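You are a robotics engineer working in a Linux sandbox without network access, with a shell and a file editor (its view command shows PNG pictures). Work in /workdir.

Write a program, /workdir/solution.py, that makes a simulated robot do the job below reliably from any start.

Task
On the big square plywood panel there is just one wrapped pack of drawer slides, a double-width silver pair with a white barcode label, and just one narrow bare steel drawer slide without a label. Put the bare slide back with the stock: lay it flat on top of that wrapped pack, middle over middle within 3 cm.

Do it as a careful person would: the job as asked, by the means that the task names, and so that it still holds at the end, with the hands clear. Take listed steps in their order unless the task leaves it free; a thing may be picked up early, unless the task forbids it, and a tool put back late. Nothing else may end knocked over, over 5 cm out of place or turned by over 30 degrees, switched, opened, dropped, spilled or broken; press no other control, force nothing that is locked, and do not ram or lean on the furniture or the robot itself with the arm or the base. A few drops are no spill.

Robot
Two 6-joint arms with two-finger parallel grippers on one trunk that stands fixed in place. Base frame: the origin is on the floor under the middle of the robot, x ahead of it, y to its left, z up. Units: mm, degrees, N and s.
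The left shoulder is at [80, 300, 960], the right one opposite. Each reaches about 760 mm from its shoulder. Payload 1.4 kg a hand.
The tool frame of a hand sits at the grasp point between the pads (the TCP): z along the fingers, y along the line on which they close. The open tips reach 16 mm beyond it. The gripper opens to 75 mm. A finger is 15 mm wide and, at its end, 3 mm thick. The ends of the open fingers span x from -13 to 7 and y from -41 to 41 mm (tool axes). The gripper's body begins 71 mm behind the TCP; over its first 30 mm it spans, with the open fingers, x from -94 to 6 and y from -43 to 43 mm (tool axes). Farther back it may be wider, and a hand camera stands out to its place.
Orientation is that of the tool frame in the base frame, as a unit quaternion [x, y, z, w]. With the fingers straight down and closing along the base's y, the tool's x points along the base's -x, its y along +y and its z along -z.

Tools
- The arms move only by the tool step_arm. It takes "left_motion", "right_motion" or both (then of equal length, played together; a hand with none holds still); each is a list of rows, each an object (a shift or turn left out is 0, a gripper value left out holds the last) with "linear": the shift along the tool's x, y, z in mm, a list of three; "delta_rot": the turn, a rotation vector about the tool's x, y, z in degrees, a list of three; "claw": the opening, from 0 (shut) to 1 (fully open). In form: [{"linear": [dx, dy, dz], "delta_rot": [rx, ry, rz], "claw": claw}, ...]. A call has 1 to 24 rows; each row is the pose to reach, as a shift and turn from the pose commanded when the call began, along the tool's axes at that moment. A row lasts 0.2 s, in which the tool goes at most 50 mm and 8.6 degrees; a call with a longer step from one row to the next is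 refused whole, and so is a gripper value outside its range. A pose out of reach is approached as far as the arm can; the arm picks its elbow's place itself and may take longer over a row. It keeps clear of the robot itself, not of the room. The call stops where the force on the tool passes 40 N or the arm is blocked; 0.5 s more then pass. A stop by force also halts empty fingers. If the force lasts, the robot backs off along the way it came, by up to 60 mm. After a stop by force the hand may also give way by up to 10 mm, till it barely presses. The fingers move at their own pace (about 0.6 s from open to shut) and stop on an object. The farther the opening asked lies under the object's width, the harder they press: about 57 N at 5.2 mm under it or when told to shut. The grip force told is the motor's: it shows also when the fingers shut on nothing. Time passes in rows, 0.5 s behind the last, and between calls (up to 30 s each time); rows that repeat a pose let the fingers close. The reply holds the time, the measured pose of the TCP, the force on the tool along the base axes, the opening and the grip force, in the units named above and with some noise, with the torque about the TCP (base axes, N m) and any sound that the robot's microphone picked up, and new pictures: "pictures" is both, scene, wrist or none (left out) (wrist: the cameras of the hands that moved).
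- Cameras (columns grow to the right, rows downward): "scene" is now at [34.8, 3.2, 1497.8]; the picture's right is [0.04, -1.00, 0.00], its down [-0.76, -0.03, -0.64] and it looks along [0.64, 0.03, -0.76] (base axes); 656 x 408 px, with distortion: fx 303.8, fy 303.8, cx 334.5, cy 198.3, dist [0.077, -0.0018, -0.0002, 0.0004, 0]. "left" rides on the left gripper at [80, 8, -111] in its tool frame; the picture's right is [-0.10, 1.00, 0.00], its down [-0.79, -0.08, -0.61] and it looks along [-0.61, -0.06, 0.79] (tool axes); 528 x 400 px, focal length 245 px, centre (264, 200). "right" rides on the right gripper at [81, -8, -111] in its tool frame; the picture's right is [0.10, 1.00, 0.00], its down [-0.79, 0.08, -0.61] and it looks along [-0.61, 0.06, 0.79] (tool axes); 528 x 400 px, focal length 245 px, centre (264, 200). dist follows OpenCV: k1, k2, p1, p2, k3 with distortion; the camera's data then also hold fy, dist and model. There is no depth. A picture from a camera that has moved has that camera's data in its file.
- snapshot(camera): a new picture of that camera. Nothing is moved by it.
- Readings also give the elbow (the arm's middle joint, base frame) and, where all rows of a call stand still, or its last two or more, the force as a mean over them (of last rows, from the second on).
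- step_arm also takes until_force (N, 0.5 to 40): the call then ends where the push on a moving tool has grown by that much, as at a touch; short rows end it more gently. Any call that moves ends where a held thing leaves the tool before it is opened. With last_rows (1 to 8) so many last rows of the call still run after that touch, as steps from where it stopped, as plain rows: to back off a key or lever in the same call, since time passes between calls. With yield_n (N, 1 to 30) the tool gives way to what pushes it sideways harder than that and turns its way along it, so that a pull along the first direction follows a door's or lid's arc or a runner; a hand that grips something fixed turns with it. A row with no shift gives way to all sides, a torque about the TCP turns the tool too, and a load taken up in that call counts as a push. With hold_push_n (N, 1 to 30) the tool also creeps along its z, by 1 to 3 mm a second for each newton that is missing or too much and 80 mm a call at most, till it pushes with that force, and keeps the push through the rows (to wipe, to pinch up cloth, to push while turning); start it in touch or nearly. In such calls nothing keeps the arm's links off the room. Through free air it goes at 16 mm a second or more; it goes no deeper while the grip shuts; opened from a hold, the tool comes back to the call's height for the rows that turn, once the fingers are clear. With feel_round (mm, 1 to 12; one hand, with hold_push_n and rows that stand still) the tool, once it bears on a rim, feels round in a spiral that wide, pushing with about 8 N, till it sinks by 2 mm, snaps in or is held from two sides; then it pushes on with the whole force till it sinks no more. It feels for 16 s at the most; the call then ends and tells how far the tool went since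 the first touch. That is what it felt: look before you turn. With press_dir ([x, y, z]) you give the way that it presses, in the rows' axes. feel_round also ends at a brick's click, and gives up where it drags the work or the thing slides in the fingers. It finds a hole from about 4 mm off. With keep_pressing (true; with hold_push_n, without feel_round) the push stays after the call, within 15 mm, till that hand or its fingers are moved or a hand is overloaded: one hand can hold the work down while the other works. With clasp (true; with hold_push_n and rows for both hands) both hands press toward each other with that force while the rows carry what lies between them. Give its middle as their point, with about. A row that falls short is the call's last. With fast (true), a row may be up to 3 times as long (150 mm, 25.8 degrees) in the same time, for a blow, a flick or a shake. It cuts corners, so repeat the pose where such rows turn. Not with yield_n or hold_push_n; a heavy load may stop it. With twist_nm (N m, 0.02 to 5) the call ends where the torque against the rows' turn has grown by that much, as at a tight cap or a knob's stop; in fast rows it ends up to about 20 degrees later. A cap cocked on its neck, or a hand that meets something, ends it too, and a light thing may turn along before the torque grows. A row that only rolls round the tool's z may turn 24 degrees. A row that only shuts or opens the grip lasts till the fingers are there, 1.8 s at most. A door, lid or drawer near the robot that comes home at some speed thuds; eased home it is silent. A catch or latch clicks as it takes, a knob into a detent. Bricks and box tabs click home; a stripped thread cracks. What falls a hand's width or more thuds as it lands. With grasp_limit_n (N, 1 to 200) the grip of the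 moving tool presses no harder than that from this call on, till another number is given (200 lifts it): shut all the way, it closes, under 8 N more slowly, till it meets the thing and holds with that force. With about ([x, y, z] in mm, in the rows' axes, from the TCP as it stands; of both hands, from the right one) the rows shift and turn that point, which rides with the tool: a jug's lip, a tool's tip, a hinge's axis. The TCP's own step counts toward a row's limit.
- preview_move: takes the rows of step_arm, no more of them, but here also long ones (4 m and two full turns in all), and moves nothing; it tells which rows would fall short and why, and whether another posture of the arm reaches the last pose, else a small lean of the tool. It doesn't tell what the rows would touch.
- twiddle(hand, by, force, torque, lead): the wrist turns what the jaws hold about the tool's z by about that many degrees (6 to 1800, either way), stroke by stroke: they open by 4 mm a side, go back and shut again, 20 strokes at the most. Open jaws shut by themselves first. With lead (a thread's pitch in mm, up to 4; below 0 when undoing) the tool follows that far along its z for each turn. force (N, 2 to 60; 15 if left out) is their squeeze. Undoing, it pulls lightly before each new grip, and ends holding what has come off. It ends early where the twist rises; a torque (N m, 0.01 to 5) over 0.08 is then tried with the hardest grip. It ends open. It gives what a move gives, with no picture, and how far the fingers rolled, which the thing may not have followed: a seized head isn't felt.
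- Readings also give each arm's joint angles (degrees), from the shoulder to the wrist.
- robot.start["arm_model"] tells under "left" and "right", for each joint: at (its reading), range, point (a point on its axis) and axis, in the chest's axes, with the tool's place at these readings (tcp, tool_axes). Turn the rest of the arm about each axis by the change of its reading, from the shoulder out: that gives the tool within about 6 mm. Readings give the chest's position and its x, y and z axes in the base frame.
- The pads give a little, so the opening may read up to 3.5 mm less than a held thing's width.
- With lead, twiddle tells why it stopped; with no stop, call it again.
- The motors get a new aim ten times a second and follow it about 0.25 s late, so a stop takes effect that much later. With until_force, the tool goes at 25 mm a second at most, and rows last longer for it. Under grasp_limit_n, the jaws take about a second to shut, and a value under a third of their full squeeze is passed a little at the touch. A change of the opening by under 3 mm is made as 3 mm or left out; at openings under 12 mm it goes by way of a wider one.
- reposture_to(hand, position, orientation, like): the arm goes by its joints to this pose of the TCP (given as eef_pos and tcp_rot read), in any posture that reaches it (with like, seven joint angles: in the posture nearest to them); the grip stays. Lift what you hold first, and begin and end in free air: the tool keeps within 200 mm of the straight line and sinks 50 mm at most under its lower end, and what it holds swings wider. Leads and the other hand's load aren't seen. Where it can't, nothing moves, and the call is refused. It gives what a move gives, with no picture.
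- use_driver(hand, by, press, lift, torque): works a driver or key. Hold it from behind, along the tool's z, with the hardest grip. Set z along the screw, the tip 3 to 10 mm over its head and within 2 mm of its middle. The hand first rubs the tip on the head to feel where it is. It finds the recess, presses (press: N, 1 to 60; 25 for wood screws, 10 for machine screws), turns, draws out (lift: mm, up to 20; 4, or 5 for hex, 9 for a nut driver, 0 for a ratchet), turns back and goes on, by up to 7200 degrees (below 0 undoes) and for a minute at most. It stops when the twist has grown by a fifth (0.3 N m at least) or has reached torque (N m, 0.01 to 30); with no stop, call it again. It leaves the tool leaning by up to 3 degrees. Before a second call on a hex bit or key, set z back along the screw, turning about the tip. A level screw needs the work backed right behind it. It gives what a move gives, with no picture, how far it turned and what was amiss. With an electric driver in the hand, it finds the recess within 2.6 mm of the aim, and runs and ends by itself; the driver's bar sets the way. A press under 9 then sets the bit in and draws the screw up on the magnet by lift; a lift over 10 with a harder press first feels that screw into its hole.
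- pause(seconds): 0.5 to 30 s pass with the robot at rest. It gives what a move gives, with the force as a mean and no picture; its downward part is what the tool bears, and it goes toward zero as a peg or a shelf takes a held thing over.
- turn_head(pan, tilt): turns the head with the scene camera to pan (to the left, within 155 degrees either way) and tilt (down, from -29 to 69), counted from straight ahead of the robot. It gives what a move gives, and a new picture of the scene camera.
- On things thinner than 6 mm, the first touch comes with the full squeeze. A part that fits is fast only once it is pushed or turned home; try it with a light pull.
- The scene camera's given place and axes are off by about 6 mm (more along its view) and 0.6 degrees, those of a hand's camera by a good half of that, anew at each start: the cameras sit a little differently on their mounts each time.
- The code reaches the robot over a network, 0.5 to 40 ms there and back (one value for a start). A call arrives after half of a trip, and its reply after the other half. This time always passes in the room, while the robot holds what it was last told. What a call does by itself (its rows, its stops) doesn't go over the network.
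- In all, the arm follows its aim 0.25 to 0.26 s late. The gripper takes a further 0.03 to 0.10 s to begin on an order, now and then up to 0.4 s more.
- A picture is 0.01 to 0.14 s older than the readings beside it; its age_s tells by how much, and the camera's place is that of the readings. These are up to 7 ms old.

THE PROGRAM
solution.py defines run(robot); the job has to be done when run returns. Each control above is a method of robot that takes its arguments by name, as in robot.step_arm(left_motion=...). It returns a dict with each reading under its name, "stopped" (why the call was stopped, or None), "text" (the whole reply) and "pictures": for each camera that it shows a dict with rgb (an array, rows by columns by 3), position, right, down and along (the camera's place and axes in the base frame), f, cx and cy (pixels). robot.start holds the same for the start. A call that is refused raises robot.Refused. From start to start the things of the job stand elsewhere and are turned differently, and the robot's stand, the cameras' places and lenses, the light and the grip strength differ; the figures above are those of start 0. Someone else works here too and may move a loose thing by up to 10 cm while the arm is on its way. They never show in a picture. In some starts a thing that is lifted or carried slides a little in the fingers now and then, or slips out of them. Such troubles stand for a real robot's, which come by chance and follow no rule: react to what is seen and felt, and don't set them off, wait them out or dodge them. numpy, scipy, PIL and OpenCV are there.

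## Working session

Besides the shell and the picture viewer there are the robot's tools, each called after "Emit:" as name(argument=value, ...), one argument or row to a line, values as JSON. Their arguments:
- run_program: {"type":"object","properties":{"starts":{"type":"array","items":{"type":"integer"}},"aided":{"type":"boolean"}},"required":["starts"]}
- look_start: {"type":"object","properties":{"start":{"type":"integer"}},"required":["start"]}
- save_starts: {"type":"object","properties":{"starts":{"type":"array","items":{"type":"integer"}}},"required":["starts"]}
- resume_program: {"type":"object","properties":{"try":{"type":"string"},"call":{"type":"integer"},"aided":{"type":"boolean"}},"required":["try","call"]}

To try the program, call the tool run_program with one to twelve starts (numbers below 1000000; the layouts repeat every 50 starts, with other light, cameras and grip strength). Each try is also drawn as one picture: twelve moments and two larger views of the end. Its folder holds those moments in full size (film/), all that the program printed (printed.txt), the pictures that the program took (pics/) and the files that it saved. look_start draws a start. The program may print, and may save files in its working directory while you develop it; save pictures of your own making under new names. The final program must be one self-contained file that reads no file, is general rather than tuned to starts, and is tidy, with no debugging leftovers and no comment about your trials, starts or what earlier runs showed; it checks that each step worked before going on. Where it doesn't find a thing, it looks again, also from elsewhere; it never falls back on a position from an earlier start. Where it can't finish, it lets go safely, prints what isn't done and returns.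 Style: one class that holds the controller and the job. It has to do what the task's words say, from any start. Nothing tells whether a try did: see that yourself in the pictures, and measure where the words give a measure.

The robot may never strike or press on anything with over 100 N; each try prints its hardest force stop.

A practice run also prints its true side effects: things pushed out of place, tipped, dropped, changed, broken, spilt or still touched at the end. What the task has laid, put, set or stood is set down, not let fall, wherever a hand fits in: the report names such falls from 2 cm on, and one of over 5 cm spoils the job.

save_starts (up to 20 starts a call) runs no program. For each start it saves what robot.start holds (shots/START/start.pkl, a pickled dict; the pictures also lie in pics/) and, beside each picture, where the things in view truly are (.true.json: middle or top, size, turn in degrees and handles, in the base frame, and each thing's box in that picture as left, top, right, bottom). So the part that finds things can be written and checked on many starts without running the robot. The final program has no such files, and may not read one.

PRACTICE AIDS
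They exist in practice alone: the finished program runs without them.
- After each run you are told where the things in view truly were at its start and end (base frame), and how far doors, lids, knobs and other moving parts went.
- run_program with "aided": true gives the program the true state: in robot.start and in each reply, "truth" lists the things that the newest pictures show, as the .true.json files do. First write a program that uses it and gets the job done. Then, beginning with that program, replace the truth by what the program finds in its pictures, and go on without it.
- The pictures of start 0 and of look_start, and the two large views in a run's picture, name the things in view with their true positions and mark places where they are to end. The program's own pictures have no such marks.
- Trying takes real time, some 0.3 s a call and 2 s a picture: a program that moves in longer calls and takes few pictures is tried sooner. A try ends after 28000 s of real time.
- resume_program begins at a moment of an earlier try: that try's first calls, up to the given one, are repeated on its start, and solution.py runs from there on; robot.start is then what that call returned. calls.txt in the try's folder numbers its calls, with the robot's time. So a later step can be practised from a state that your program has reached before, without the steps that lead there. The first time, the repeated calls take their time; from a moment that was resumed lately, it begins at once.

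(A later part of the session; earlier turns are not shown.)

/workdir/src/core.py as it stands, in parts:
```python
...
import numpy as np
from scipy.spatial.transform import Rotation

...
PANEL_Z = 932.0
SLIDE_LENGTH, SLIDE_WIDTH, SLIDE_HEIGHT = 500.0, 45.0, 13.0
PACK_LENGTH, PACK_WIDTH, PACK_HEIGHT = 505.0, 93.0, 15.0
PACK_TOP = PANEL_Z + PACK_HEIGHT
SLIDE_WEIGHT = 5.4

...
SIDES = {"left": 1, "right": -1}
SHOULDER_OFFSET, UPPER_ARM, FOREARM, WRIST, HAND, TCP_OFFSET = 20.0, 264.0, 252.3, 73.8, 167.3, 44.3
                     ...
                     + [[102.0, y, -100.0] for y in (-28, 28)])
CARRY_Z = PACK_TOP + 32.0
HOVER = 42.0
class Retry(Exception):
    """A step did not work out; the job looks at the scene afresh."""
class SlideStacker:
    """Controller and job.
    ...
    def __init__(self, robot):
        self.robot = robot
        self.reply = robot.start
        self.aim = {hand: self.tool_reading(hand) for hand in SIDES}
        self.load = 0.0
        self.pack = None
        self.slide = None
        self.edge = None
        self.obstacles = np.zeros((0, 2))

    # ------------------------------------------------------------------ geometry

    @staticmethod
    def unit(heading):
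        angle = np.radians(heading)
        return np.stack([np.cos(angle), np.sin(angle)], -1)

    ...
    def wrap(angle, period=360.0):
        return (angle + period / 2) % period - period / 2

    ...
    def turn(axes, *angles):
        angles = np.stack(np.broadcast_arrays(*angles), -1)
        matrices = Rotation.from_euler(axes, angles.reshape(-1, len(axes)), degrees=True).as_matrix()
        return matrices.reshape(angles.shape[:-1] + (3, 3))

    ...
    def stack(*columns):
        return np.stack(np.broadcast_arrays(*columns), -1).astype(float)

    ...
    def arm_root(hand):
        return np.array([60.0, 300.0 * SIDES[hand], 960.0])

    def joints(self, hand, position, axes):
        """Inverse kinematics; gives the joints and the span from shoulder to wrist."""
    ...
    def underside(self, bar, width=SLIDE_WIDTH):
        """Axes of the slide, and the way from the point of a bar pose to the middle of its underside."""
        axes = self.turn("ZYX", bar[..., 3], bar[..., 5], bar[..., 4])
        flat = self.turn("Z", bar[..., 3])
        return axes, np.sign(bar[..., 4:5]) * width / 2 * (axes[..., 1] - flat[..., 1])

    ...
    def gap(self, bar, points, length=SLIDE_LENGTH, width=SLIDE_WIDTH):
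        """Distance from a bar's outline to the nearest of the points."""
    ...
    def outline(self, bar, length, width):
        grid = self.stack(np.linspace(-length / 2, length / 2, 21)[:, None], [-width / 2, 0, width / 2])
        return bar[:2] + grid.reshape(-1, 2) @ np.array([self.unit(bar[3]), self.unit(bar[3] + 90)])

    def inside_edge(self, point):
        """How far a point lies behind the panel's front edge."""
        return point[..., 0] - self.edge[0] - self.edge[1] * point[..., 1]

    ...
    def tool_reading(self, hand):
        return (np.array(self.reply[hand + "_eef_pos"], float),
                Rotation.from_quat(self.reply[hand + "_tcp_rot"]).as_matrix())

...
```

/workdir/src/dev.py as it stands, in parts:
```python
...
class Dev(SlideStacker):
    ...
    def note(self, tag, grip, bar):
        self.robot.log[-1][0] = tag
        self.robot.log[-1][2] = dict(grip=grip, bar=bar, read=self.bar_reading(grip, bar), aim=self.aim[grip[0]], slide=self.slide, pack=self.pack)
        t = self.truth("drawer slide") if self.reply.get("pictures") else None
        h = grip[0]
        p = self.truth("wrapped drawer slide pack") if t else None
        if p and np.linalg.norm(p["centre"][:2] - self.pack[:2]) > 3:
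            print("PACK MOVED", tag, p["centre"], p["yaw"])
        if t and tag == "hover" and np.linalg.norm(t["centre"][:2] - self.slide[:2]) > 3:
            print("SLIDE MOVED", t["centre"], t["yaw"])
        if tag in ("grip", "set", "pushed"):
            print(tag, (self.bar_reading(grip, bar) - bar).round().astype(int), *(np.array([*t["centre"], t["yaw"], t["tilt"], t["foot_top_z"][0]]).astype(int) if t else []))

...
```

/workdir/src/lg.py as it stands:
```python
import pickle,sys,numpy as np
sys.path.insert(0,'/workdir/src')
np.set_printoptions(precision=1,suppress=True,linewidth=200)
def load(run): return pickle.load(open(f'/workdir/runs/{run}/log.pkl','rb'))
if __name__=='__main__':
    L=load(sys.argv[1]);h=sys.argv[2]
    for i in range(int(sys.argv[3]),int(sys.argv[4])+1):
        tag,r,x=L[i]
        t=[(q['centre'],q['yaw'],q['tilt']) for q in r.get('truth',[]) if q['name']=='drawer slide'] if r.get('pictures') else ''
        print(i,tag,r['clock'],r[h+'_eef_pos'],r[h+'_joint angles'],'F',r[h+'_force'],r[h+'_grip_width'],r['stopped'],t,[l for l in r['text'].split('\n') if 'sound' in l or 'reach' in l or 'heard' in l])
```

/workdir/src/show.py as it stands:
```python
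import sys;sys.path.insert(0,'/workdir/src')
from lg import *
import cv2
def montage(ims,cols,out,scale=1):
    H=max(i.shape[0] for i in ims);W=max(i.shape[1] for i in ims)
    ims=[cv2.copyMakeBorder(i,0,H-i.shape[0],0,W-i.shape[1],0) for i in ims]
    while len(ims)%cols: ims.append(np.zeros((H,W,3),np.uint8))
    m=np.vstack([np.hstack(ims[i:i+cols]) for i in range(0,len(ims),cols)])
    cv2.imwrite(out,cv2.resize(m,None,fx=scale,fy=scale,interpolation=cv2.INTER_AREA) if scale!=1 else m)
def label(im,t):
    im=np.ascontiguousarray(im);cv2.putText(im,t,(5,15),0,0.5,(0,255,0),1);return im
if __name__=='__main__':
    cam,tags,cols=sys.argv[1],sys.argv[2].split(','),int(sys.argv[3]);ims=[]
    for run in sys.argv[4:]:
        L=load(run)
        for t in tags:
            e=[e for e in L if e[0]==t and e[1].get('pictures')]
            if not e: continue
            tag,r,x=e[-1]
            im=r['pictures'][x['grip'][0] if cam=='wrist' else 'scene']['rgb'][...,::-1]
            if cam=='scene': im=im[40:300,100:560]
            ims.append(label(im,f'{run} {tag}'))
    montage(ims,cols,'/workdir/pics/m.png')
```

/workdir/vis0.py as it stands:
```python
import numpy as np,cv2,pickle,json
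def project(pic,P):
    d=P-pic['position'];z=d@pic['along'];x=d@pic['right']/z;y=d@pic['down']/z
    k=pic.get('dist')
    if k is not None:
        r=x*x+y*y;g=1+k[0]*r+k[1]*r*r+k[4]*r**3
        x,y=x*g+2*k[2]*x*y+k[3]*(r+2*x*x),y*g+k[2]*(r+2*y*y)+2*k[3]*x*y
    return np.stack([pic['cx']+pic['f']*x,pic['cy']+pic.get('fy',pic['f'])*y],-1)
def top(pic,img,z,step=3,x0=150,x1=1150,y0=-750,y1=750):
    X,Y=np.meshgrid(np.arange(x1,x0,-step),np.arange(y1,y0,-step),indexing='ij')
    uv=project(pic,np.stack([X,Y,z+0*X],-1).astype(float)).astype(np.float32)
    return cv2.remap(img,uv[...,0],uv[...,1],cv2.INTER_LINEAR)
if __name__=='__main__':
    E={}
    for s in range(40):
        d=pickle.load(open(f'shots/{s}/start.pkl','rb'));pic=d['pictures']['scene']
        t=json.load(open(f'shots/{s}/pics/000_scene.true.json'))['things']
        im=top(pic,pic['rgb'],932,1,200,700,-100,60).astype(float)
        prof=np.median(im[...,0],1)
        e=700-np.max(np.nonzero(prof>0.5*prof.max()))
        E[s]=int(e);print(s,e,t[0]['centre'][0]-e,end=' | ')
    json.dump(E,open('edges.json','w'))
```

View /workdir/pics/m.png

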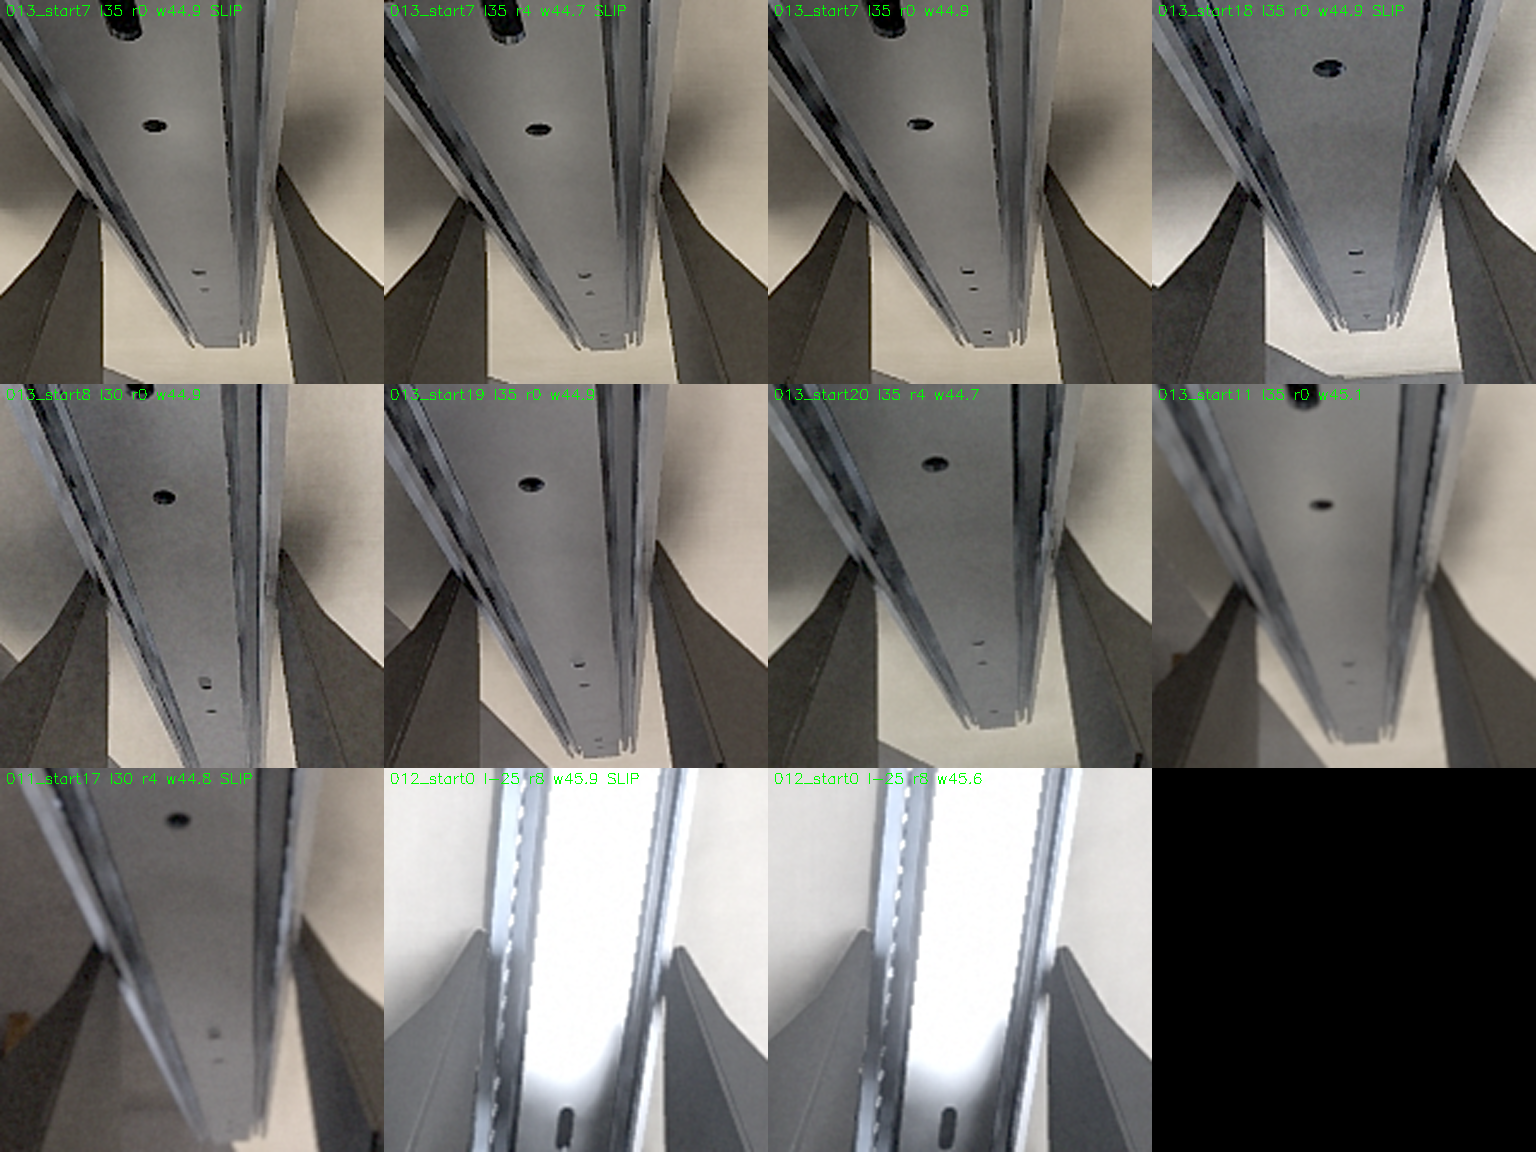

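```bash
cd /workdir; python - <<'EOF'
import sys,glob;sys.path.insert(0,'/workdir/src')
from lg import *
for d in sorted(glob.glob('runs/009*')+glob.glob('runs/01[013]_*')):
    L=load(d[5:]);out=''
    for i,(tag,r,x) in enumerate(L):
        if tag in('grip','lifted','over','set') and r.get('pictures'):
            t=[q for q in r['truth'] if q['name']=='drawer slide']
            if not t: continue
            t=t[0];b=x['read'];ro=np.radians(abs(b[4]));c=np.array(t['centre'])
            h=22.5*np.sin(ro)+6.5*np.cos(ro)
            fl=np.array([np.cos(np.radians(b[3])),np.sin(np.radians(b[3]))]);lat=np.array([-fl[1],fl[0]])
            sg=np.sign(b[4]);cen=b[:2]+lat*sg*(22.5*(np.cos(ro)-1)-6.5*np.sin(ro))
            e=np.array([(c[:2]-cen)@fl,(c[:2]-cen)@lat*np.sign(lat[0]),c[2]-h-b[2],(t['yaw']-b[3]+90)%180-90])
            if tag=='grip': e0=e;out=f"{d[5:]:12s}{x['grip'][0][0]}{x['grip'][1]:4d} grip{e.round().astype(int)}"
            else:
                out+=f" {tag}{(e-e0).round().astype(int)} droop{c[2]-h-t['foot_top_z'][0]:.0f}"
                if tag=='set': print(out,f'roll {b[4]:.0f}')
EOF
```

```text
009_start1  r  35 grip[-1 -2 -1  0] lifted[-1 -1 -2  0] droop2 over[ -6   2 -15   0] droop9 set[-5  2 -9  0] droop-0 roll -31
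009_start3  r  30 grip[ 0 -4 -1  0] lifted[-3  1  2 -1] droop-0 over[-1 -5  5 -1] droop3 set[ 0 -2 11 -2] droop1 roll -68
010_start12 l  10 grip[ 1  2 -2  0] lifted[-2  0 -3  0] droop-1 over[ 1  5 -4  0] droop-1 set[2 6 0 0] droop1 roll 66
010_start16 l  20 grip[ 1 -1  5  0] lifted[-2  1 -1 -1] droop0 over[ 3 -6 -2 -1] droop4 set[ 1 -5  3 -1] droop4 roll 70
010_start2  l  35 grip[-1 -1 10  1] lifted[ 0 -3  1 -1] droop-1 over[  0 -18   3  -1] droop1 set[ -2 -14   7  -1] droop2 roll 62
011_start30 l  35 grip[-2 -1 -5  0] lifted[ 1 -1 -4  0] droop4 over[ 2  1 -9 -1] droop3 set[ 5  0 -4  0] droop1 roll 45
011_start34 r  35 grip[0 0 1 0] lifted[-1 -1 -2  0] droop4 over[-1  3 -7  1] droop2 set[ 0  3 -3  1] droop2 roll 46
011_start4  r -15 grip[ 1 -2  2  0] lifted[ 0 -1 -1  0] droop6 over[ 1 -1 -4 -1] droop6 set[-1  0 -1  0] droop1 roll 25
011_start5  l  35 grip[ 0 -6  4  0] lifted[ 0 -1 -1  0] droop6 over[-7  0  2  1] droop3 set[-6  1  4  1] droop1 roll 26
013_start10 r  35 grip[ 2  2 -1  3] lifted[-1  0 -2  0] droop4 over[-6  2 -8  0] droop14 set[-5  2 -5  1] droop-0 roll -24
013_start11 l  35 grip[ 0  1 -8  0] lifted[ 0 -1 -3  0] droop5 over[ 3 -3  3  0] droop3 set[ 3 -2  6  1] droop-1 roll 5
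013_start13 r -25 grip[ 0  1  4 -3] lifted[0 0 0 0] droop5 over[-6 -7  5  1] droop5 set[-6 -5  9 -1] droop2 roll 34
013_start14 l  10 grip[-1 -3  0  1] lifted[0 0 0 1] droop1 over[ 0  1 -7  2] droop4 set[ 0  2 -5  2] droop-1 roll 26
013_start15 r  35 grip[ 0 -3 -3  0] lifted[-1  0 -1  0] droop0 over[ 3 -1 -4  0] droop1 set[ 4 -1  0 -1] droop2 roll -35
013_start19 l  35 grip[ -2   5 -13   0] lifted[ 0 -1 -3 -1] droop10 over[ 8 -6 -1 -1] droop2 set[ 8 -5  2 -1] droop0 roll 17
013_start20 l  35 grip[ 0  1 -6  0] lifted[ 0  0 -5  0] droop9 over[ 5  1 -7 -1] droop4 set[ 5  1 -4  0] droop-1 roll 27
013_start6  r -20 grip[ 1 -1  4  0] lifted[ 1  0 -1  0] droop3 over[ 2 -2  1 -1] droop4 set[ 1 -2  2  0] droop1 roll 15
013_start7  l  35 grip[-2  1 -8  0] lifted[ 1 -1 -6 -1] droop4 over[ 9 -2 -5 -1] droop2 set[ 8 -2 -1  0] droop-1 roll 29
013_start8  l  30 grip[ -2   4 -15   0] lifted[ 1  0 -5 -1] droop13 over[18 -5 -7 -2] droop2 set[17 -6 -2 -1] droop-1 roll 27
013_start9  r -20 grip[ 2 -3  1  3] lifted[ 0 -1 -2  0] droop3 over[-1  0 -5 -1] droop9 set[-1  0 -1 -1] droop2 roll 28
```

```bash
cd /workdir; cat > src/v1.py <<'EOF'
import sys,glob;sys.path.insert(0,'/workdir/src');sys.path.insert(0,'/workdir')
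from show import *
from vis0 import top,project
ims=[]
for run in sys.argv[1:]:
    run,k=(run.split(':')+['0'])[:2]
    L=load(run);tag,r,x=[e for e in L if e[0]=='survey'][int(k)]
    pic=r['pictures']['scene'];rgb=pic['rgb'].astype(np.float32)
    T=top(pic,rgb,939,3,280,950,-560,560)
    ref=top(pic,rgb,932,6,550,850,-300,300).reshape(-1,3);wood=np.median(ref,0)
    l=np.log((cv2.GaussianBlur(rgb,(0,0),0.6)+6)/(wood+6));c=l[...,2]-l[...,0]
    C=top(pic,c,939,3,280,950,-560,560)
    print(run,wood,round(float(np.log(wood[0]/wood[2])),2))
    ims+=[label(T[...,::-1].astype(np.uint8),run),cv2.applyColorMap(np.clip(C/0.5*200+55,0,255).astype(np.uint8),cv2.COLORMAP_TURBO)]
montage(ims,4,'/workdir/pics/m.png')
EOF
python src/v1.py 011_start25 011_start0 011_start34 010_start12 013_start18:1 011_start17:3 013_start7 013_start20:1 013_start8:1 010_start2:2
```

```text
011_start25 [177.9 169.6 153.1] 0.15
011_start0 [212.7 205.5 200.1] 0.06
011_start34 [224.2 207.3 185.6] 0.19
010_start12 [186.4 183.9 176.7] 0.05
013_start18 [192.5 187.1 181. ] 0.06
011_start17 [202.8 185.  170.8] 0.17
013_start7 [178.7 166.1 143.5] 0.22
013_start20 [165.9 159.  140.9] 0.16
013_start8 [208.7 191.5 170.2] 0.2
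010_start2 [177.2 169.9 152.7] 0.15
```

View /workdir/pics/m.png

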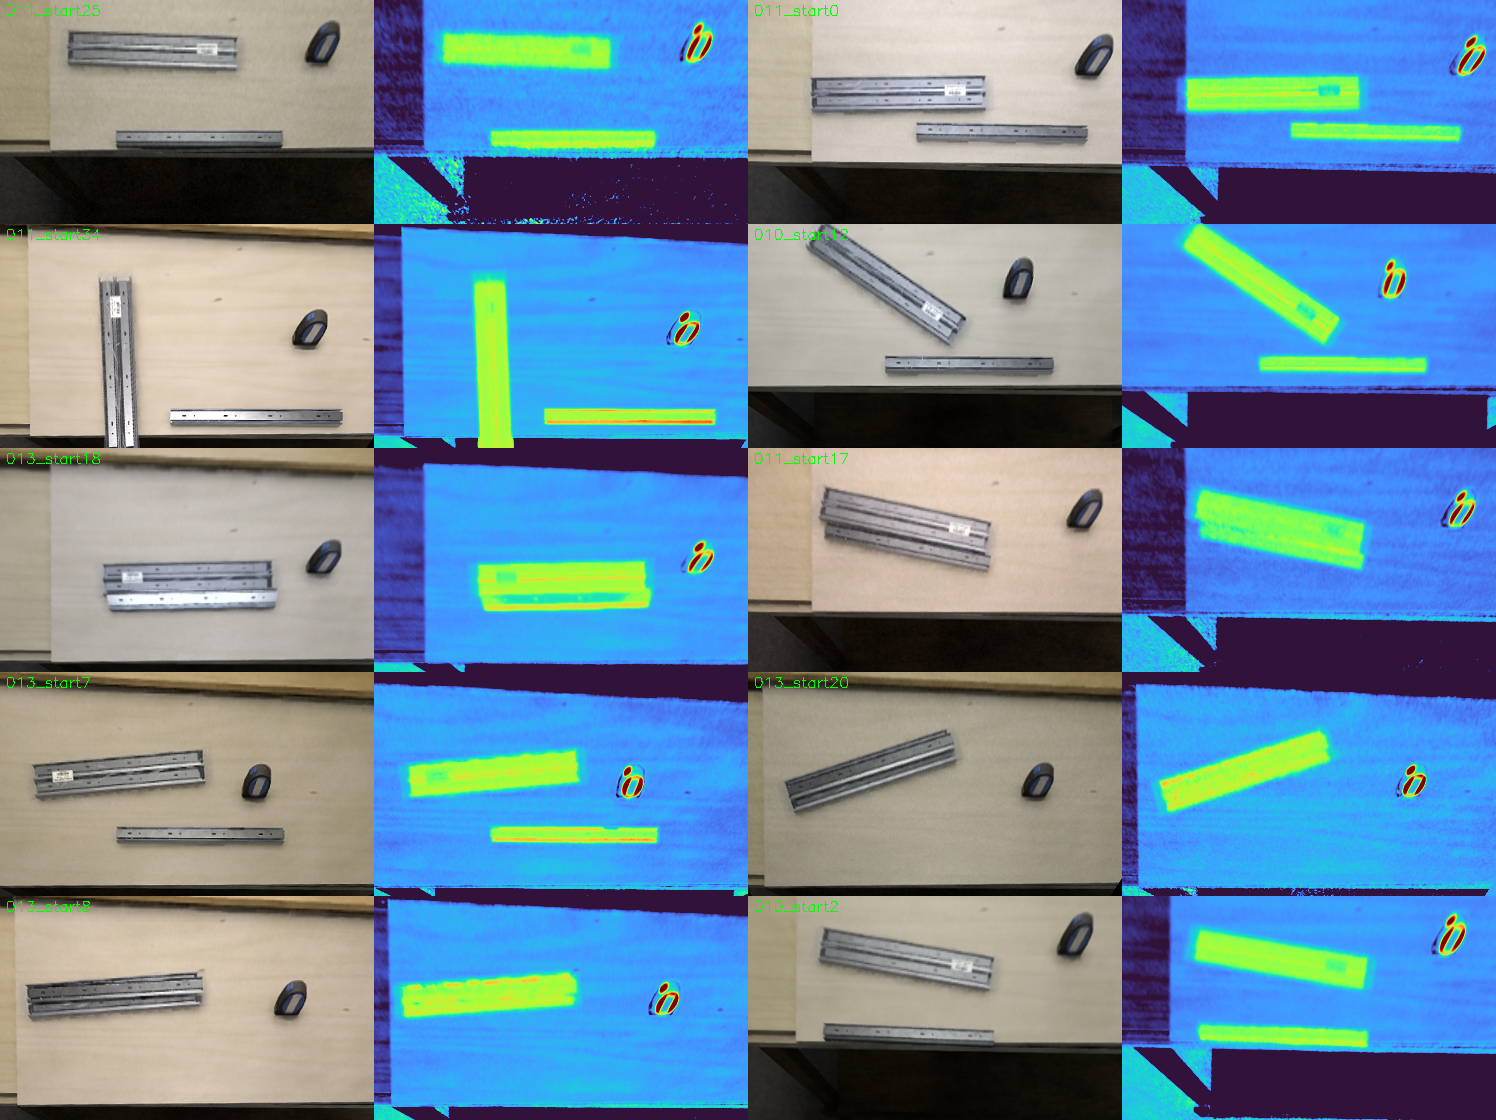

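```bash
cd /workdir; cat > src/v2.py <<'EOF'
import sys,glob;sys.path.insert(0,'/workdir/src');sys.path.insert(0,'/workdir')
from show import *
from vis0 import top,project
from core import *
ims=[]
for d in sorted(glob.glob('/workdir/runs/009*')+glob.glob('/workdir/runs/01[013]_*')):
    L=load(d.split('/')[-1])
    for tag,r,x in L:
        if tag=='hover' and x['grip'][3]>0:
            h=x['grip'][0];pic=r['pictures'][h];b=x['bar'];u=SlideStacker.unit(b[3]);n=SlideStacker.unit(b[3]+90)
            a,l=np.meshgrid(np.arange(-110,90.)+x['grip'][2],np.arange(-60,61.),indexing='ij')
            P=np.dstack([b[0]+a*u[0]+l*n[0],b[1]+a*u[1]+l*n[1],943+0*a])
            uv=project(pic,P).astype(np.float32)
            im=cv2.remap(pic['rgb'],uv[...,0],uv[...,1],cv2.INTER_LINEAR)[...,::-1].copy()
            im[110,::4]=(0,0,255)
            ims.append(label(im,f"{d.split('start')[-1]} {x['grip'][1]} {x['grip'][2]}"))
montage(ims,12,'/workdir/pics/m.png',1.2)
EOF
python src/v2.py
```

```text
(no output)
```

View /workdir/pics/m.png

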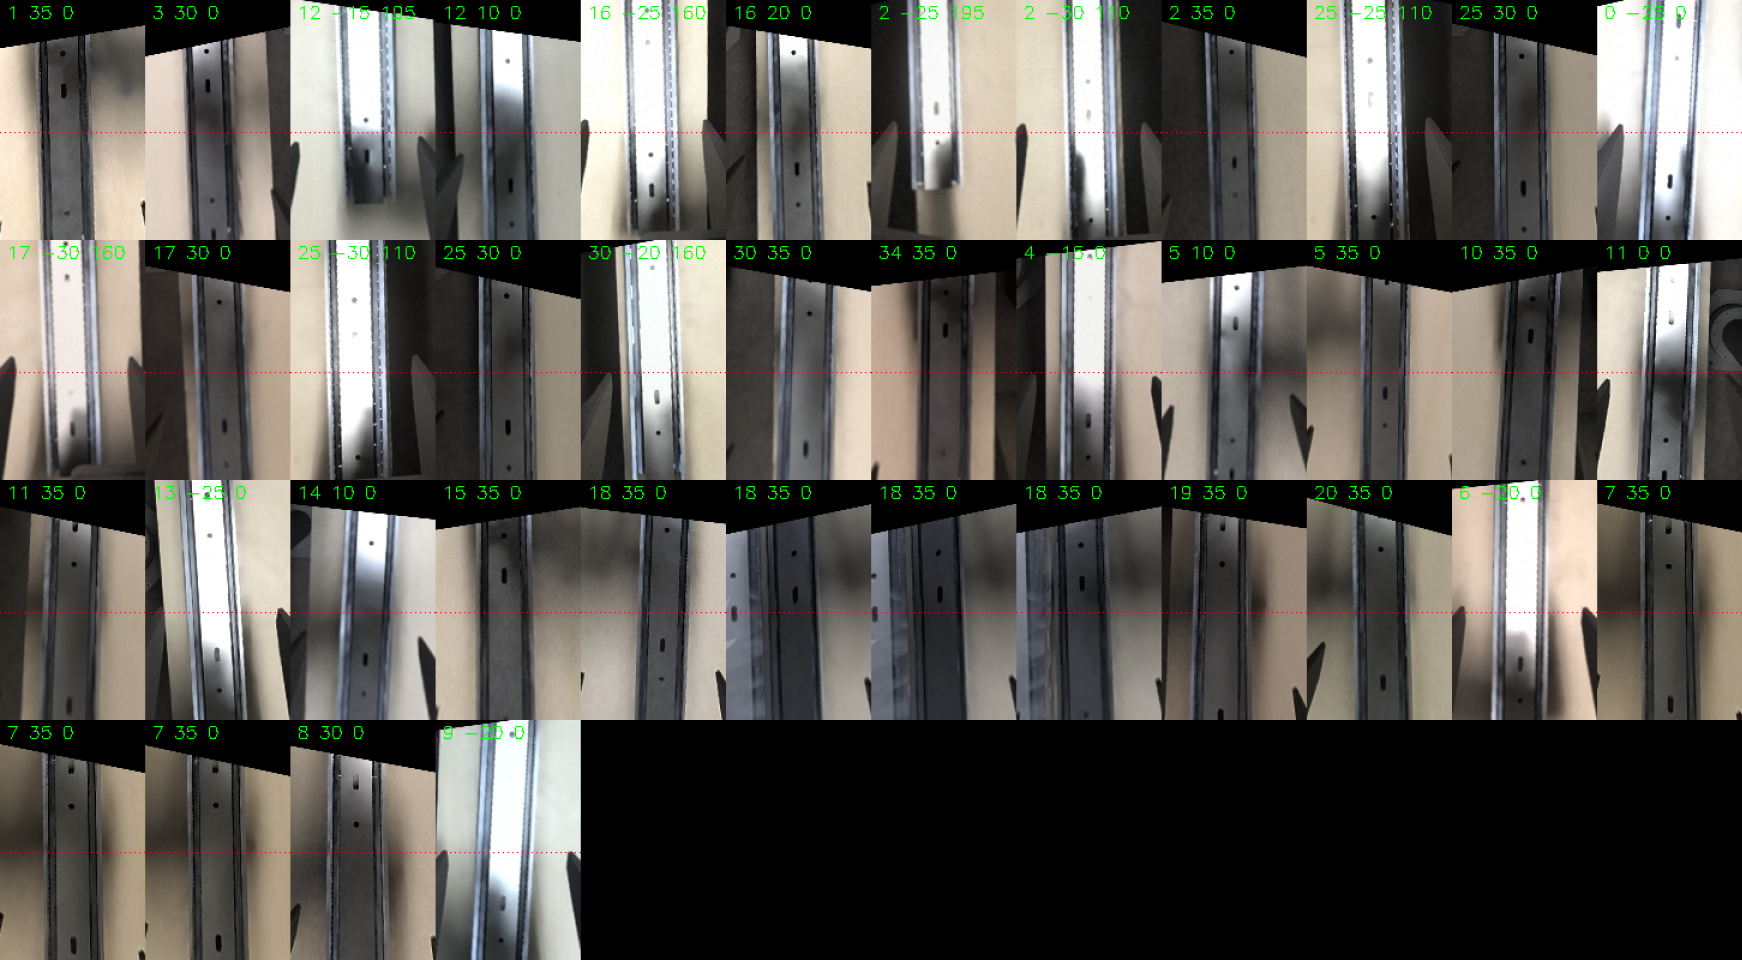

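```bash
cd /workdir; python - <<'EOF'
s=open('src/core.py').read()
s=s.replace('''PACK_TOP = PANEL_Z + PACK_HEIGHT
''','''SLIDE_SIZE = np.array([SLIDE_LENGTH, SLIDE_WIDTH, SLIDE_HEIGHT])
PACK_SIZE = np.array([PACK_LENGTH, PACK_WIDTH, PACK_HEIGHT])
PACK_TOP = PANEL_Z + PACK_HEIGHT
''')
s=s.replace('''        self.obstacles = np.zeros((0, 2))
''','''        self.obstacles = np.zeros((0, 2))
        self.surveyed = None
        self.bare_pack = None
''')
open('src/core.py','w').write(s)
EOF
cat > src/see.py <<'EOF'

    # ------------------------------------------------------------------ seeing

    @staticmethod
    def sample(picture, image, points):
        """Values of an image at the places where points of the room show in it; 0 outside."""
        away = points - np.asarray(picture["position"])
        depth = np.maximum(away @ picture["along"], 1.0)
        x, y = away @ picture["right"] / depth, away @ picture["down"] / depth
        k1, k2, p1, p2, k3 = picture.get("dist", [0.0] * 5)
        square = np.minimum(x * x + y * y, 4.0)
        gain = 1 + square * (k1 + square * (k2 + square * k3))
        column = picture["cx"] + picture["f"] * (x * gain + 2 * p1 * x * y + p2 * (square + 2 * x * x))
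        row = picture["cy"] + picture.get("fy", picture["f"]) * (y * gain + 2 * p2 * x * y + p1 * (square + 2 * y * y))
        return ndimage.map_coordinates(image, [row, column], order=1)

    @staticmethod
    def rays(picture):
        """Unit direction of each pixel in the base frame."""
        height, width = picture["rgb"].shape[:2]
        pixels = np.dstack(np.meshgrid(np.arange(width), np.arange(height))).astype(float)
        lens = np.array([[picture["f"], 0, picture["cx"]], [0, picture["fy"], picture["cy"]], [0, 0, 1]])
        flat = cv2.undistortPoints(pixels.reshape(-1, 1, 2), lens, np.array(picture["dist"], float))
        rays = flat.reshape(height, width, 2) @ np.array([picture["right"], picture["down"]]) + picture["along"]
        return rays / np.linalg.norm(rays, axis=-1, keepdims=True)

    @staticmethod
    def ground(view, z):
        """Where each pixel's ray meets the level z."""
        return view["position"] + view["rays"] * (z - view["position"][2]) / np.minimum(view["rays"][..., 2:], -0.01)

    def covered(self, view, bar, size, margin):
        """Pixels in which a box at a bar pose shows."""
        axes, shift = self.underside(bar)
        origin = (view["position"] - bar[:3] - shift) @ axes - [0, 0, size[2] / 2]
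        rays = view["rays"] @ axes + 1e-9
        first, second = ((side * (size / 2 + margin) - origin) / rays for side in (-1, 1))
        return np.minimum(first, second).max(-1) < np.maximum(first, second).min(-1)

    def behind_arms(self, view):
        """Pixels that the arms may hide, from a chain of balls along each."""
        hidden = np.zeros(view["rays"].shape[:2], bool)
        for hand in SIDES:
            position, axes = self.tool_reading(hand)
            azimuth, *bends = np.radians(self.joints(hand, position, axes)[0][:4])
            pitch = sum(bends)
            swing = position + axes @ [-TCP_OFFSET, 0, -HAND]
            wrist = swing - WRIST * np.array([np.cos(azimuth) * np.sin(pitch), np.sin(azimuth) * np.sin(pitch), np.cos(pitch)])
            elbow = np.array(self.reply[hand + "_elbow"], float)
            bend = elbow + 0.3 * (wrist - elbow) + [0, 0, 55]
            links = [(self.arm_root(hand), elbow, 70), (elbow, bend, 72), (bend, wrist + [0, 0, 25], 55), (wrist, swing, 68)]
            links += [(position + axes @ start, position + axes @ end, radius) for start, end, radius in HAND_LINKS]
            for start, end, radius in links:
                for centre in np.linspace(start, end, int(np.linalg.norm(end - start) / radius * 1.6) + 2):
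                    away = centre - view["position"]
                    hidden |= view["rays"] @ away > np.sqrt(max(away @ away - radius ** 2, 0))
        return hidden

    def read_scene(self):
        """The newest scene picture with, per pixel, its brightness against the plywood and its
        evidence for steel: 1 for steel, -1 for wood, 0 where it is dark or hidden."""
        view = dict(self.reply["pictures"]["scene"])
        view["position"] = np.array(view["position"], float)
        view["rays"] = self.rays(view)
        view["open"] = ~self.behind_arms(view)
        rgb = cv2.GaussianBlur(view["rgb"].astype(np.float32), (0, 0), 0.6) + 6
        x, y, _ = np.moveaxis(self.ground(view, PANEL_Z), -1, 0)
        middle = view["open"] & (np.abs(x - 670) < 190) & (np.abs(y + 60) < 360)
        if middle.sum() < 300:
            raise Retry("the panel is not in view")
        wood = np.median(rgb[middle], 0)
        shade = np.log(rgb / wood)
        view["light"] = shade.mean(-1)
        steel = np.clip((shade[..., 2] - shade[..., 0] - 0.11) / 0.09, -1, 1)
        glare = (rgb.min(-1) > 240) & (view["light"] > 0.15)
        steel[glare] = np.maximum(steel[glare], 0.4)
        view["steel"] = steel * np.clip((view["light"] + 1.6) / 0.4, 0, 1) * view["open"]
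        return view

    def search(self, view, evidence, size):
        """Rough bar pose at which a flat box of this size gathers the most evidence."""
        cell = 5.0
        x, y = np.meshgrid(np.arange(150, 1150, cell), np.arange(-750, 750, cell), indexing="ij")
        plan = self.sample(view, evidence, self.stack(x, y, PANEL_Z + size[2] / 2)).astype(np.float32)
        offsets = self.stack(*np.meshgrid(*[np.arange(-55, 56) * cell] * 2, indexing="ij"))
        best = (-np.inf, None)
        for heading in np.arange(0, 180, 3.0):
            outside = np.maximum(np.abs(offsets @ self.unit(heading)) - size[0] / 2,
                                 np.abs(offsets @ self.unit(heading + 90)) - size[1] / 2 - 5)
            kernel = (outside < 0) - 0.6 * ((outside >= 0) & (outside < 12))
            score = cv2.filter2D(plan, -1, kernel.astype(np.float32), borderType=cv2.BORDER_CONSTANT)
            score[x > 950] = -np.inf
            peak = np.unravel_index(score.argmax(), score.shape)
            if score[peak] > best[0]:
                best = (score[peak], self.stack(x[peak], y[peak], PANEL_Z, heading, 0, 0))
        return best[1]

    def fit(self, view, evidence, bar, size, reach=12.0, rim=1.0):
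        """Shift and turn a bar pose till the box's outline holds the evidence and its rim holds none.

        Gives the pose and the mean evidence inside.
        """
        axes, shift = self.underside(bar)
        corners = np.array([[0, y, z] for y in (-size[1] / 2, size[1] / 2) for z in (0, size[2])])
        sight = corners - (view["position"] - bar[:3] - shift) @ axes
        near, far = corners[np.argsort(np.arctan2(sight[:, 1], -sight[:, 2]))[[0, -1]]]
        breadth = np.linalg.norm(far - near)
        ends = size[0] / 2 + np.arange(-10.5, 9, 3.0)
        along = np.r_[-ends[::-1], np.linspace(-1, 1, 40) * (size[0] / 2 - 18), ends]
        across = np.linspace(0, breadth, 2 * int(breadth / 3) + 1)[1::2]
        across = np.r_[-7.5, -4.5, -1.5, across, breadth + np.array([1.5, 4.5, 7.5])]
        inside = (np.abs(along) < size[0] / 2)[:, None] & (across > 0) & (across < breadth)
        weights = np.gradient(along)[:, None] * np.where(inside, 1.0, -rim)
        card = near + along[:, None, None] * [1, 0, 0] + across[:, None] * (far - near) / breadth
        card = (card.reshape(-1, 3) @ axes.T + shift) @ self.turn("Z", bar[3])
        start, bar = bar, bar.copy()
        while reach > 1:
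            steps = np.stack(np.meshgrid(*[np.linspace(-reach, reach, 7)] * 3), -1).reshape(-1, 3)
            spots = bar[:2] + steps[:, :2] @ np.array([self.unit(bar[3]), self.unit(bar[3] + 90)])
            bars = self.stack(*spots.T, bar[2], bar[3] + steps[:, 2] / 5, bar[4], bar[5])
            values = self.sample(view, evidence, bars[:, None, :3] + card @ self.turn("Z", -bars[:, 3]))
            drift = np.linalg.norm((bars - start)[:, :4] * [1, 1, 0, 3], axis=1)
            best = (values @ weights.ravel() - 1.5 * drift).argmax()
            bar, reach = bars[best], reach * 0.45
        return bar, np.average(values[best], weights=(weights * inside).ravel())

    def slide_evidence(self, view):
        """Evidence for the slide: steel beside the pack and, on the pack, a change from how it looked bare."""
        evidence = view["steel"].copy()
        on_pack = self.covered(view, self.pack, PACK_SIZE, 1.5)
        evidence[on_pack] = -0.5
        if self.bare_pack is not None:
            before, pose = self.bare_pack
            points = (self.ground(view, PACK_TOP)[on_pack] - self.pack[:3]) @ self.turn("Z", self.pack[3] - pose[3])
            change = np.abs(view["light"][on_pack] - self.sample(before, before["light"], points + pose[:3]))
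            evidence[on_pack] = np.clip((change - 0.08) / 0.08, -0.6, 1)
        return evidence * view["open"]

    def find_edge(self, view):
        """Line of the panel's front edge, where the dark below gives way to plywood."""
        x, y = np.meshgrid(np.arange(220.0, 720.0), np.arange(-520.0, 330.0, 10))
        points = self.stack(x, y, PANEL_Z)
        light, steel = (self.sample(view, view[name], points) for name in ("light", "steel"))
        wood = ndimage.minimum_filter1d(((light > -0.5) & (steel < -0.3)).astype(int), 12, origin=-6)
        rows, first = np.arange(len(x)), wood.argmax(1)
        clean = (first > 14) & (light[rows, first - 14] < -0.7) & (steel[rows, first - 14] < 0.5)
        if clean.sum() < 10:
            raise Retry("the panel's edge was not found")
        slope, offset = stats.siegelslopes(x[rows, first][clean], y[clean, 0])
        return offset, slope

    def find_obstacles(self, view):
        """Points of the other things that stand on the panel."""
        points = self.ground(view, PANEL_Z + 25)
        other = view["open"] & ((view["steel"] > 0.5) | (view["light"] < -0.9))
        other &= (self.inside_edge(points) > 15) & (points[..., 0] < 900) & (np.abs(points[..., 1]) < 700)
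        other &= ~self.covered(view, self.slide, SLIDE_SIZE, 14) & ~self.covered(view, self.pack, PACK_SIZE, 14)
        other = ndimage.binary_opening(other, np.ones((4, 4)))
        return np.unique(np.round(points[other][:, :2] / 15), axis=0) * 15

    def on_pack(self, bar):
        return self.gap(self.pack, bar[None, :2], PACK_LENGTH, PACK_WIDTH) == 0

    def locate(self, view):
        """Find the pack and the slide in a view of the whole panel."""
        pack, match = None, 0
        if self.pack is not None:
            pack, match = self.fit(view, np.minimum(view["steel"], 0), self.pack, PACK_SIZE - [4, 4, 0], rim=0.0)
            match = self.fit(view, view["steel"], pack, PACK_SIZE, reach=1.5)[1]
        if match < 0.7:
            pack, match = self.fit(view, view["steel"], self.search(view, view["steel"], PACK_SIZE), PACK_SIZE)
            if match < 0.55:
                return False
            if self.pack is not None:
                pack[3] = self.pack[3] + self.wrap(pack[3] - self.pack[3], 180)
        self.pack = pack
        evidence = self.slide_evidence(view)
        slide, match = self.fit(view, evidence, self.search(view, evidence, SLIDE_SIZE), SLIDE_SIZE)
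        raised = slide.copy()
        raised[:3] = view["position"] + (slide[:3] - view["position"]) * (view["position"][2] - PACK_TOP) / (view["position"][2] - PANEL_Z)
        if self.on_pack(raised):
            slide, match = self.fit(view, evidence, raised, SLIDE_SIZE, reach=6.0)
        self.match = match
        if match < 0.15:
            return False
        self.slide = slide
        if self.gap(slide, self.outline(pack, PACK_LENGTH, PACK_WIDTH)) > 30 or self.bare_pack is None:
            self.pack = self.fit(view, view["steel"], pack, PACK_SIZE)[0]
            self.bare_pack = (view, self.pack)
        self.edge = self.find_edge(view)
        self.obstacles = self.find_obstacles(view)
        self.surveyed = view
        return True

    def disturbed(self, view, ignore=()):
        """Whether steel has come or gone on the panel since the survey, apart from around some bar poses."""
        points = self.ground(view, PANEL_Z)
        flipped = view["steel"] * self.surveyed["steel"] < -0.5
        flipped &= (self.inside_edge(points) > 0) & (points[..., 0] < 1000) & (np.abs(points[..., 1]) < 650)
        for bar in ignore:
            flipped &= ~self.covered(view, bar, SLIDE_SIZE, np.array([40, 25, 25]))
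        return ndimage.binary_opening(flipped, np.ones((2, 2))).sum()

    def beside_slide(self, grip, bar):
        """How far to its left the hand camera sees the slide from a bar pose, or None.

        The slide shows as two bands rich in edges, with a plain middle and plain ground outside.
        """
        picture = self.reply["pictures"][grip[0]]
        light = np.log(cv2.GaussianBlur(picture["rgb"].astype(np.float32), (0, 0), 0.7).mean(-1) + 12)
        along = np.arange(-60.0, 50.0, 2)
        along = along[np.abs(along + grip[2]) < SLIDE_LENGTH / 2 - 20]
        across = np.arange(-75.0, 75.1, 0.5)
        offsets = np.arange(-32.0, 32.5, 0.5)
        best = (0.3, None)
        for skew in np.arange(-7, 7.5, 1.0):
            spots = (bar[:2] + grip[2] * self.unit(bar[3]) + along[:, None, None] * self.unit(bar[3] + skew)
                     + across[:, None] * self.unit(bar[3] + 90))
            strip = self.sample(picture, light, self.stack(spots[..., 0], spots[..., 1], bar[2] + SLIDE_HEIGHT - 2))
            edges = np.tanh(np.abs(np.median(np.gradient(strip, axis=1), 0)) / 0.035)
            for scale in np.arange(0.85, 1.2, 0.04):
                def band(low, high):
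                    return np.interp(offsets[:, None] + scale * np.linspace(low, high, 20), across, edges).mean(1)

                sides = np.array([band(-24, -12), band(12, 24)])
                score = sides.min(0) + 0.5 * sides.mean(0) - band(-8, 8) - 0.4 * (band(-34, -27) + band(27, 34))
                if score.max() > best[0]:
                    best = (score.max(), offsets[score.argmax()])
        self.match = best[0]
        return best[1]
EOF
python - <<'EOF'
s=open('/workdir/src/core.py').read()
s=s.replace("from scipy.spatial","from scipy import ndimage, stats\nfrom scipy.spatial")
s=s.replace('''CARRY_Z =''','''# Rods (from, to, radius) that enclose the fingers, the gripper's body and the camera.
HAND_LINKS = [([0, -25, 0], [0, 25, 0], 26), ([-15, -25, -40], [-15, 25, -40], 40), ([-44, -20, -85], [-44, 20, -85], 66),
              ([-44, 0, -100], [-44, 0, -167], 52), ([-20, 0, -150], [85, 0, -115], 32)]
CARRY_Z =''')
open('/workdir/src/core.py','w').write(s)
EOF
cat > src/vt.py <<'EOF'
import sys,glob,time,types;sys.path.insert(0,'/workdir/src');sys.path.insert(0,'/workdir')
from show import *
M=types.ModuleType('M');exec(open('/workdir/src/core.py').read()+open('/workdir/src/see.py').read()+open('/workdir/src/job.py').read(),M.__dict__)
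globals().update({k:v for k,v in M.__dict__.items() if not k.startswith('__')})
def tr(r,name):
    t=[q for q in r.get('truth',[]) if q['name']==name]
    return np.array([*t[0]['centre'][:2],t[0]['yaw']]) if t else None
def err(b,t):
    return np.array([b[0]-t[0],b[1]-t[1],(b[3]-t[2]+90)%180-90])
def runs(pats): return [d.split('/')[-1] for p in pats for d in sorted(glob.glob(f'/workdir/runs/{p}*'))]
def new(L):
    class R:start=L[0][1]
    return SlideStacker(R)
if __name__=='__main__':
  for run in runs(sys.argv[1:]):
    L=load(run);j=new(L);out=run[4:]
    for i,(tag,r,x) in enumerate(L):
        j.reply=r
        if tag=='survey':
            t0=time.time();v=j.read_scene();ok=j.locate(v)
            es,ep=err(j.slide,tr(r,'drawer slide')),err(j.pack,tr(r,'wrapped drawer slide pack'))
            out+=f" | {'' if ok else 'FAIL '}{'ON' if j.slide[2]>940 else 'S'}{(es-ep).round().astype(int)} m{j.match:.2f}"+(f" P{ep.round().astype(int)} e{j.edge[0]:.0f} o{len(j.obstacles)}" if out.count('|')==0 else '')
        elif tag=='hover' and x['grip'][3]:
            out+=f" h:{j.disturbed(j.read_scene())} w{j.beside_slide(x['grip'],x['bar'])}/{j.match:.2f}"
    print(out.replace('[ ','[').replace('  ',' '))
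EOF
time python src/vt.py 009 010_start12 010_start16 010_start2 011 013
```

```text
Traceback (most recent call last):
  File "/workdir/src/vt.py", line 20, in <module>
    t0=time.time();v=j.read_scene();ok=j.locate(v)
                     ~~~~~~~~~~~~^^
  File "<string>", line 464, in read_scene
  File "<string>", line 443, in behind_arms
  File "<string>", line 167, in tool_reading
KeyError: 'left_eef_pos'

real	0m3.461s
user	0m3.716s
sys	0m0.357s
```

```bash
cd /workdir; python - <<'EOF'
import sys;sys.path.insert(0,'/workdir/src')
from lg import *
L=load('013_start6')
for e in L:
    if e[0] in('survey','reposture_to'): print(e[0],list(e[1].keys()),e[1]['text'][:200])
print(L[-1][1]['pictures']['scene'].keys())
EOF
```

```text
reposture_to ['stopped', 'text', 'clock', 'left_eef_pos', 'left_tcp_rot', 'left_force', 'left_torque', 'left_grip_width', 'left_finger_force', 'left_joint angles', 'left_elbow', 'right_eef_pos', 'right_tcp_rot', 'right_force', 'right_torque', 'right_grip_width', 'right_finger_force', 'right_joint angles', 'right_elbow', 'chest position', 'chest axes', 'head pan, tilt', 'truth', 'pictures'] clock: 4.7
left_eef_pos: [221.0, 556.9, 1067.9]
left_tcp_rot: [0.697, -0.676, -0.067, -0.229]
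left_force: [1.7, 0.5, 2.2]
left_torque: [-0.03, 0.03, -0.04]
left_grip_width: 75.0
left_finger_force: 0.0
reposture_to ['stopped', 'text', 'clock', 'left_eef_pos', 'left_tcp_rot', 'left_force', 'left_torque', 'left_grip_width', 'left_finger_force', 'left_joint angles', 'left_elbow', 'right_eef_pos', 'right_tcp_rot', 'right_force', 'right_torque', 'right_grip_width', 'right_finger_force', 'right_joint angles', 'right_elbow', 'chest position', 'chest axes', 'head pan, tilt', 'truth', 'pictures'] clock: 9.4
left_eef_pos: [221.0, 556.8, 1067.7]
left_tcp_rot: [0.697, -0.676, -0.067, -0.228]
left_force: [1.2, 2.6, 3.0]
left_torque: [-0.04, 0.03, -0.05]
left_grip_width: 75.0
left_finger_force: 0.0
survey ['stopped', 'text', 'clock', 'left_eef_pos', 'left_tcp_rot', 'left_force', 'left_torque', 'left_grip_width', 'left_finger_force', 'left_joint angles', 'left_elbow', 'right_eef_pos', 'right_tcp_rot', 'right_force', 'right_torque', 'right_grip_width', 'right_finger_force', 'right_joint angles', 'right_elbow', 'chest position', 'chest axes', 'head pan, tilt', 'truth', 'pictures'] clock: 10.5
left_eef_pos: [220.9, 556.8, 1067.7]
left_tcp_rot: [0.697, -0.676, -0.067, -0.228]
left_force: [1.6, 1.9, 2.0]
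left_torque: [0.0, 0.05, -0.03]
left_grip_width: 75.0
left_finger_force: 0.1

reposture_to ['stopped', 'text', 'clock', 'left_eef_pos', 'left_tcp_rot', 'left_force', 'left_torque', 'left_grip_width', 'left_finger_force', 'left_joint angles', 'left_elbow', 'right_eef_pos', 'right_tcp_rot', 'right_force', 'right_torque', 'right_grip_width', 'right_finger_force', 'right_joint angles', 'right_elbow', 'chest position', 'chest axes', 'head pan, tilt', 'truth', 'pictures'] clock: 45.9
left_eef_pos: [220.9, 556.5, 1067.2]
left_tcp_rot: [0.698, -0.676, -0.067, -0.228]
left_force: [0.7, 2.3, 2.0]
left_torque: [-0.05, 0.0, 0.01]
left_grip_width: 75.0
left_finger_force: 0.0

survey ['stopped', 'text', 'taken', 'truth', 'pictures'] taken
dict_keys(['position', 'right', 'down', 'along', 'f', 'cx', 'cy', 'fy', 'dist', 'model', 'age_s', 'rgb'])
```

```bash
cd /workdir; python - <<'EOF'
s=open('src/lg.py').read()
s=s.replace("def load(run): return pickle.load(open(f'/workdir/runs/{run}/log.pkl','rb'))",'''def load(run):
    L=pickle.load(open(f'/workdir/runs/{run}/log.pkl','rb'))
    for a,b in zip(L,L[1:]):
        if 'clock' not in b[1]: b[1]={**a[1],**b[1]}
    return L''')
open('src/lg.py','w').write(s)
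EOF
time python src/vt.py 009 010_start12 010_start16 010_start2 011 013
```

```text
start1 | S[-3 -1 0] m0.63 P[18 4 0] e381 o42 h:0 w-5.5/0.77 | ON[-2 6 0] m0.77Traceback (most recent call last):
  File "/workdir/src/vt.py", line 21, in <module>
    es,ep=err(j.slide,tr(r,'drawer slide')),err(j.pack,tr(r,'wrapped drawer slide pack'))
          ~~~^^^^^^^^^^^^^^^^^^^^^^^^^^^^^^
  File "/workdir/src/vt.py", line 9, in err
    return np.array([b[0]-t[0],b[1]-t[1],(b[3]-t[2]+90)%180-90])
                     ~^^^
TypeError: 'NoneType' object is not subscriptable

real	0m6.394s
user	0m7.576s
sys	0m0.648s
```

```bash
cd /workdir; cat > src/v3.py <<'EOF'
from vt import *
from vis0 import top,project
ims=[]
for a in sys.argv[1:]:
    run,tag,k=(a.split(':')+['survey','0'][len(a.split(':'))-1:])[:3]
    L=load(run);j=new(L);n=-1
    for t,r,x in L:
        j.reply=r
        if t==tag: n+=1
        if t=='survey' or (t==tag and n==int(k)):
            v=j.read_scene()
            if t=='survey': ok=j.locate(v)
        if t==tag and n==int(k): break
    E=j.slide_evidence(v) if j.pack is not None else v['steel']
    print(a,ok,j.pack,j.slide,getattr(j,'match',None),tr(r,'drawer slide'),tr(r,'wrapped drawer slide pack'))
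    rgb=v['rgb'][...,::-1].copy();rgb[~v['open'],0]//=2
    for b,sz in((j.slide,SLIDE_SIZE),(j.pack,PACK_SIZE)):
        if b is not None:
            m=j.covered(v,b,sz,0).astype(np.uint8);rgb[(cv2.dilate(m,np.ones((3,3)))-m)>0]=(0,0,255)
    ims+=[label(rgb[40:300,60:600],a),cv2.applyColorMap(((E+1)*127).astype(np.uint8),cv2.COLORMAP_TURBO)[40:300,60:600]]
montage(ims,2 if len(ims)<7 else 4,'/workdir/pics/m.png',1.5 if len(ims)<7 else 0.9)
EOF
cd src; python v3.py 009_start3 009_start1:survey:1 009_start1:set:0
```

```text
009_start3 False None None None [ 526. -129.   90.] [763. -21. -80.]
009_start1:survey:1 True [617.7  29.3 932.   85.6   0.    0. ] [620.2  31.5 947.   85.5   0.    0. ] 0.7730555511814325 [604.  22.  86.] [600.  26.  86.]
009_start1:set:0 True [617.8  29.7 932.   85.6   0.    0. ] [ 466.8 -187.   932.    90.     0.     0. ] 0.6262952769207728 [600.  22.  86.] [600.  26.  86.]
```

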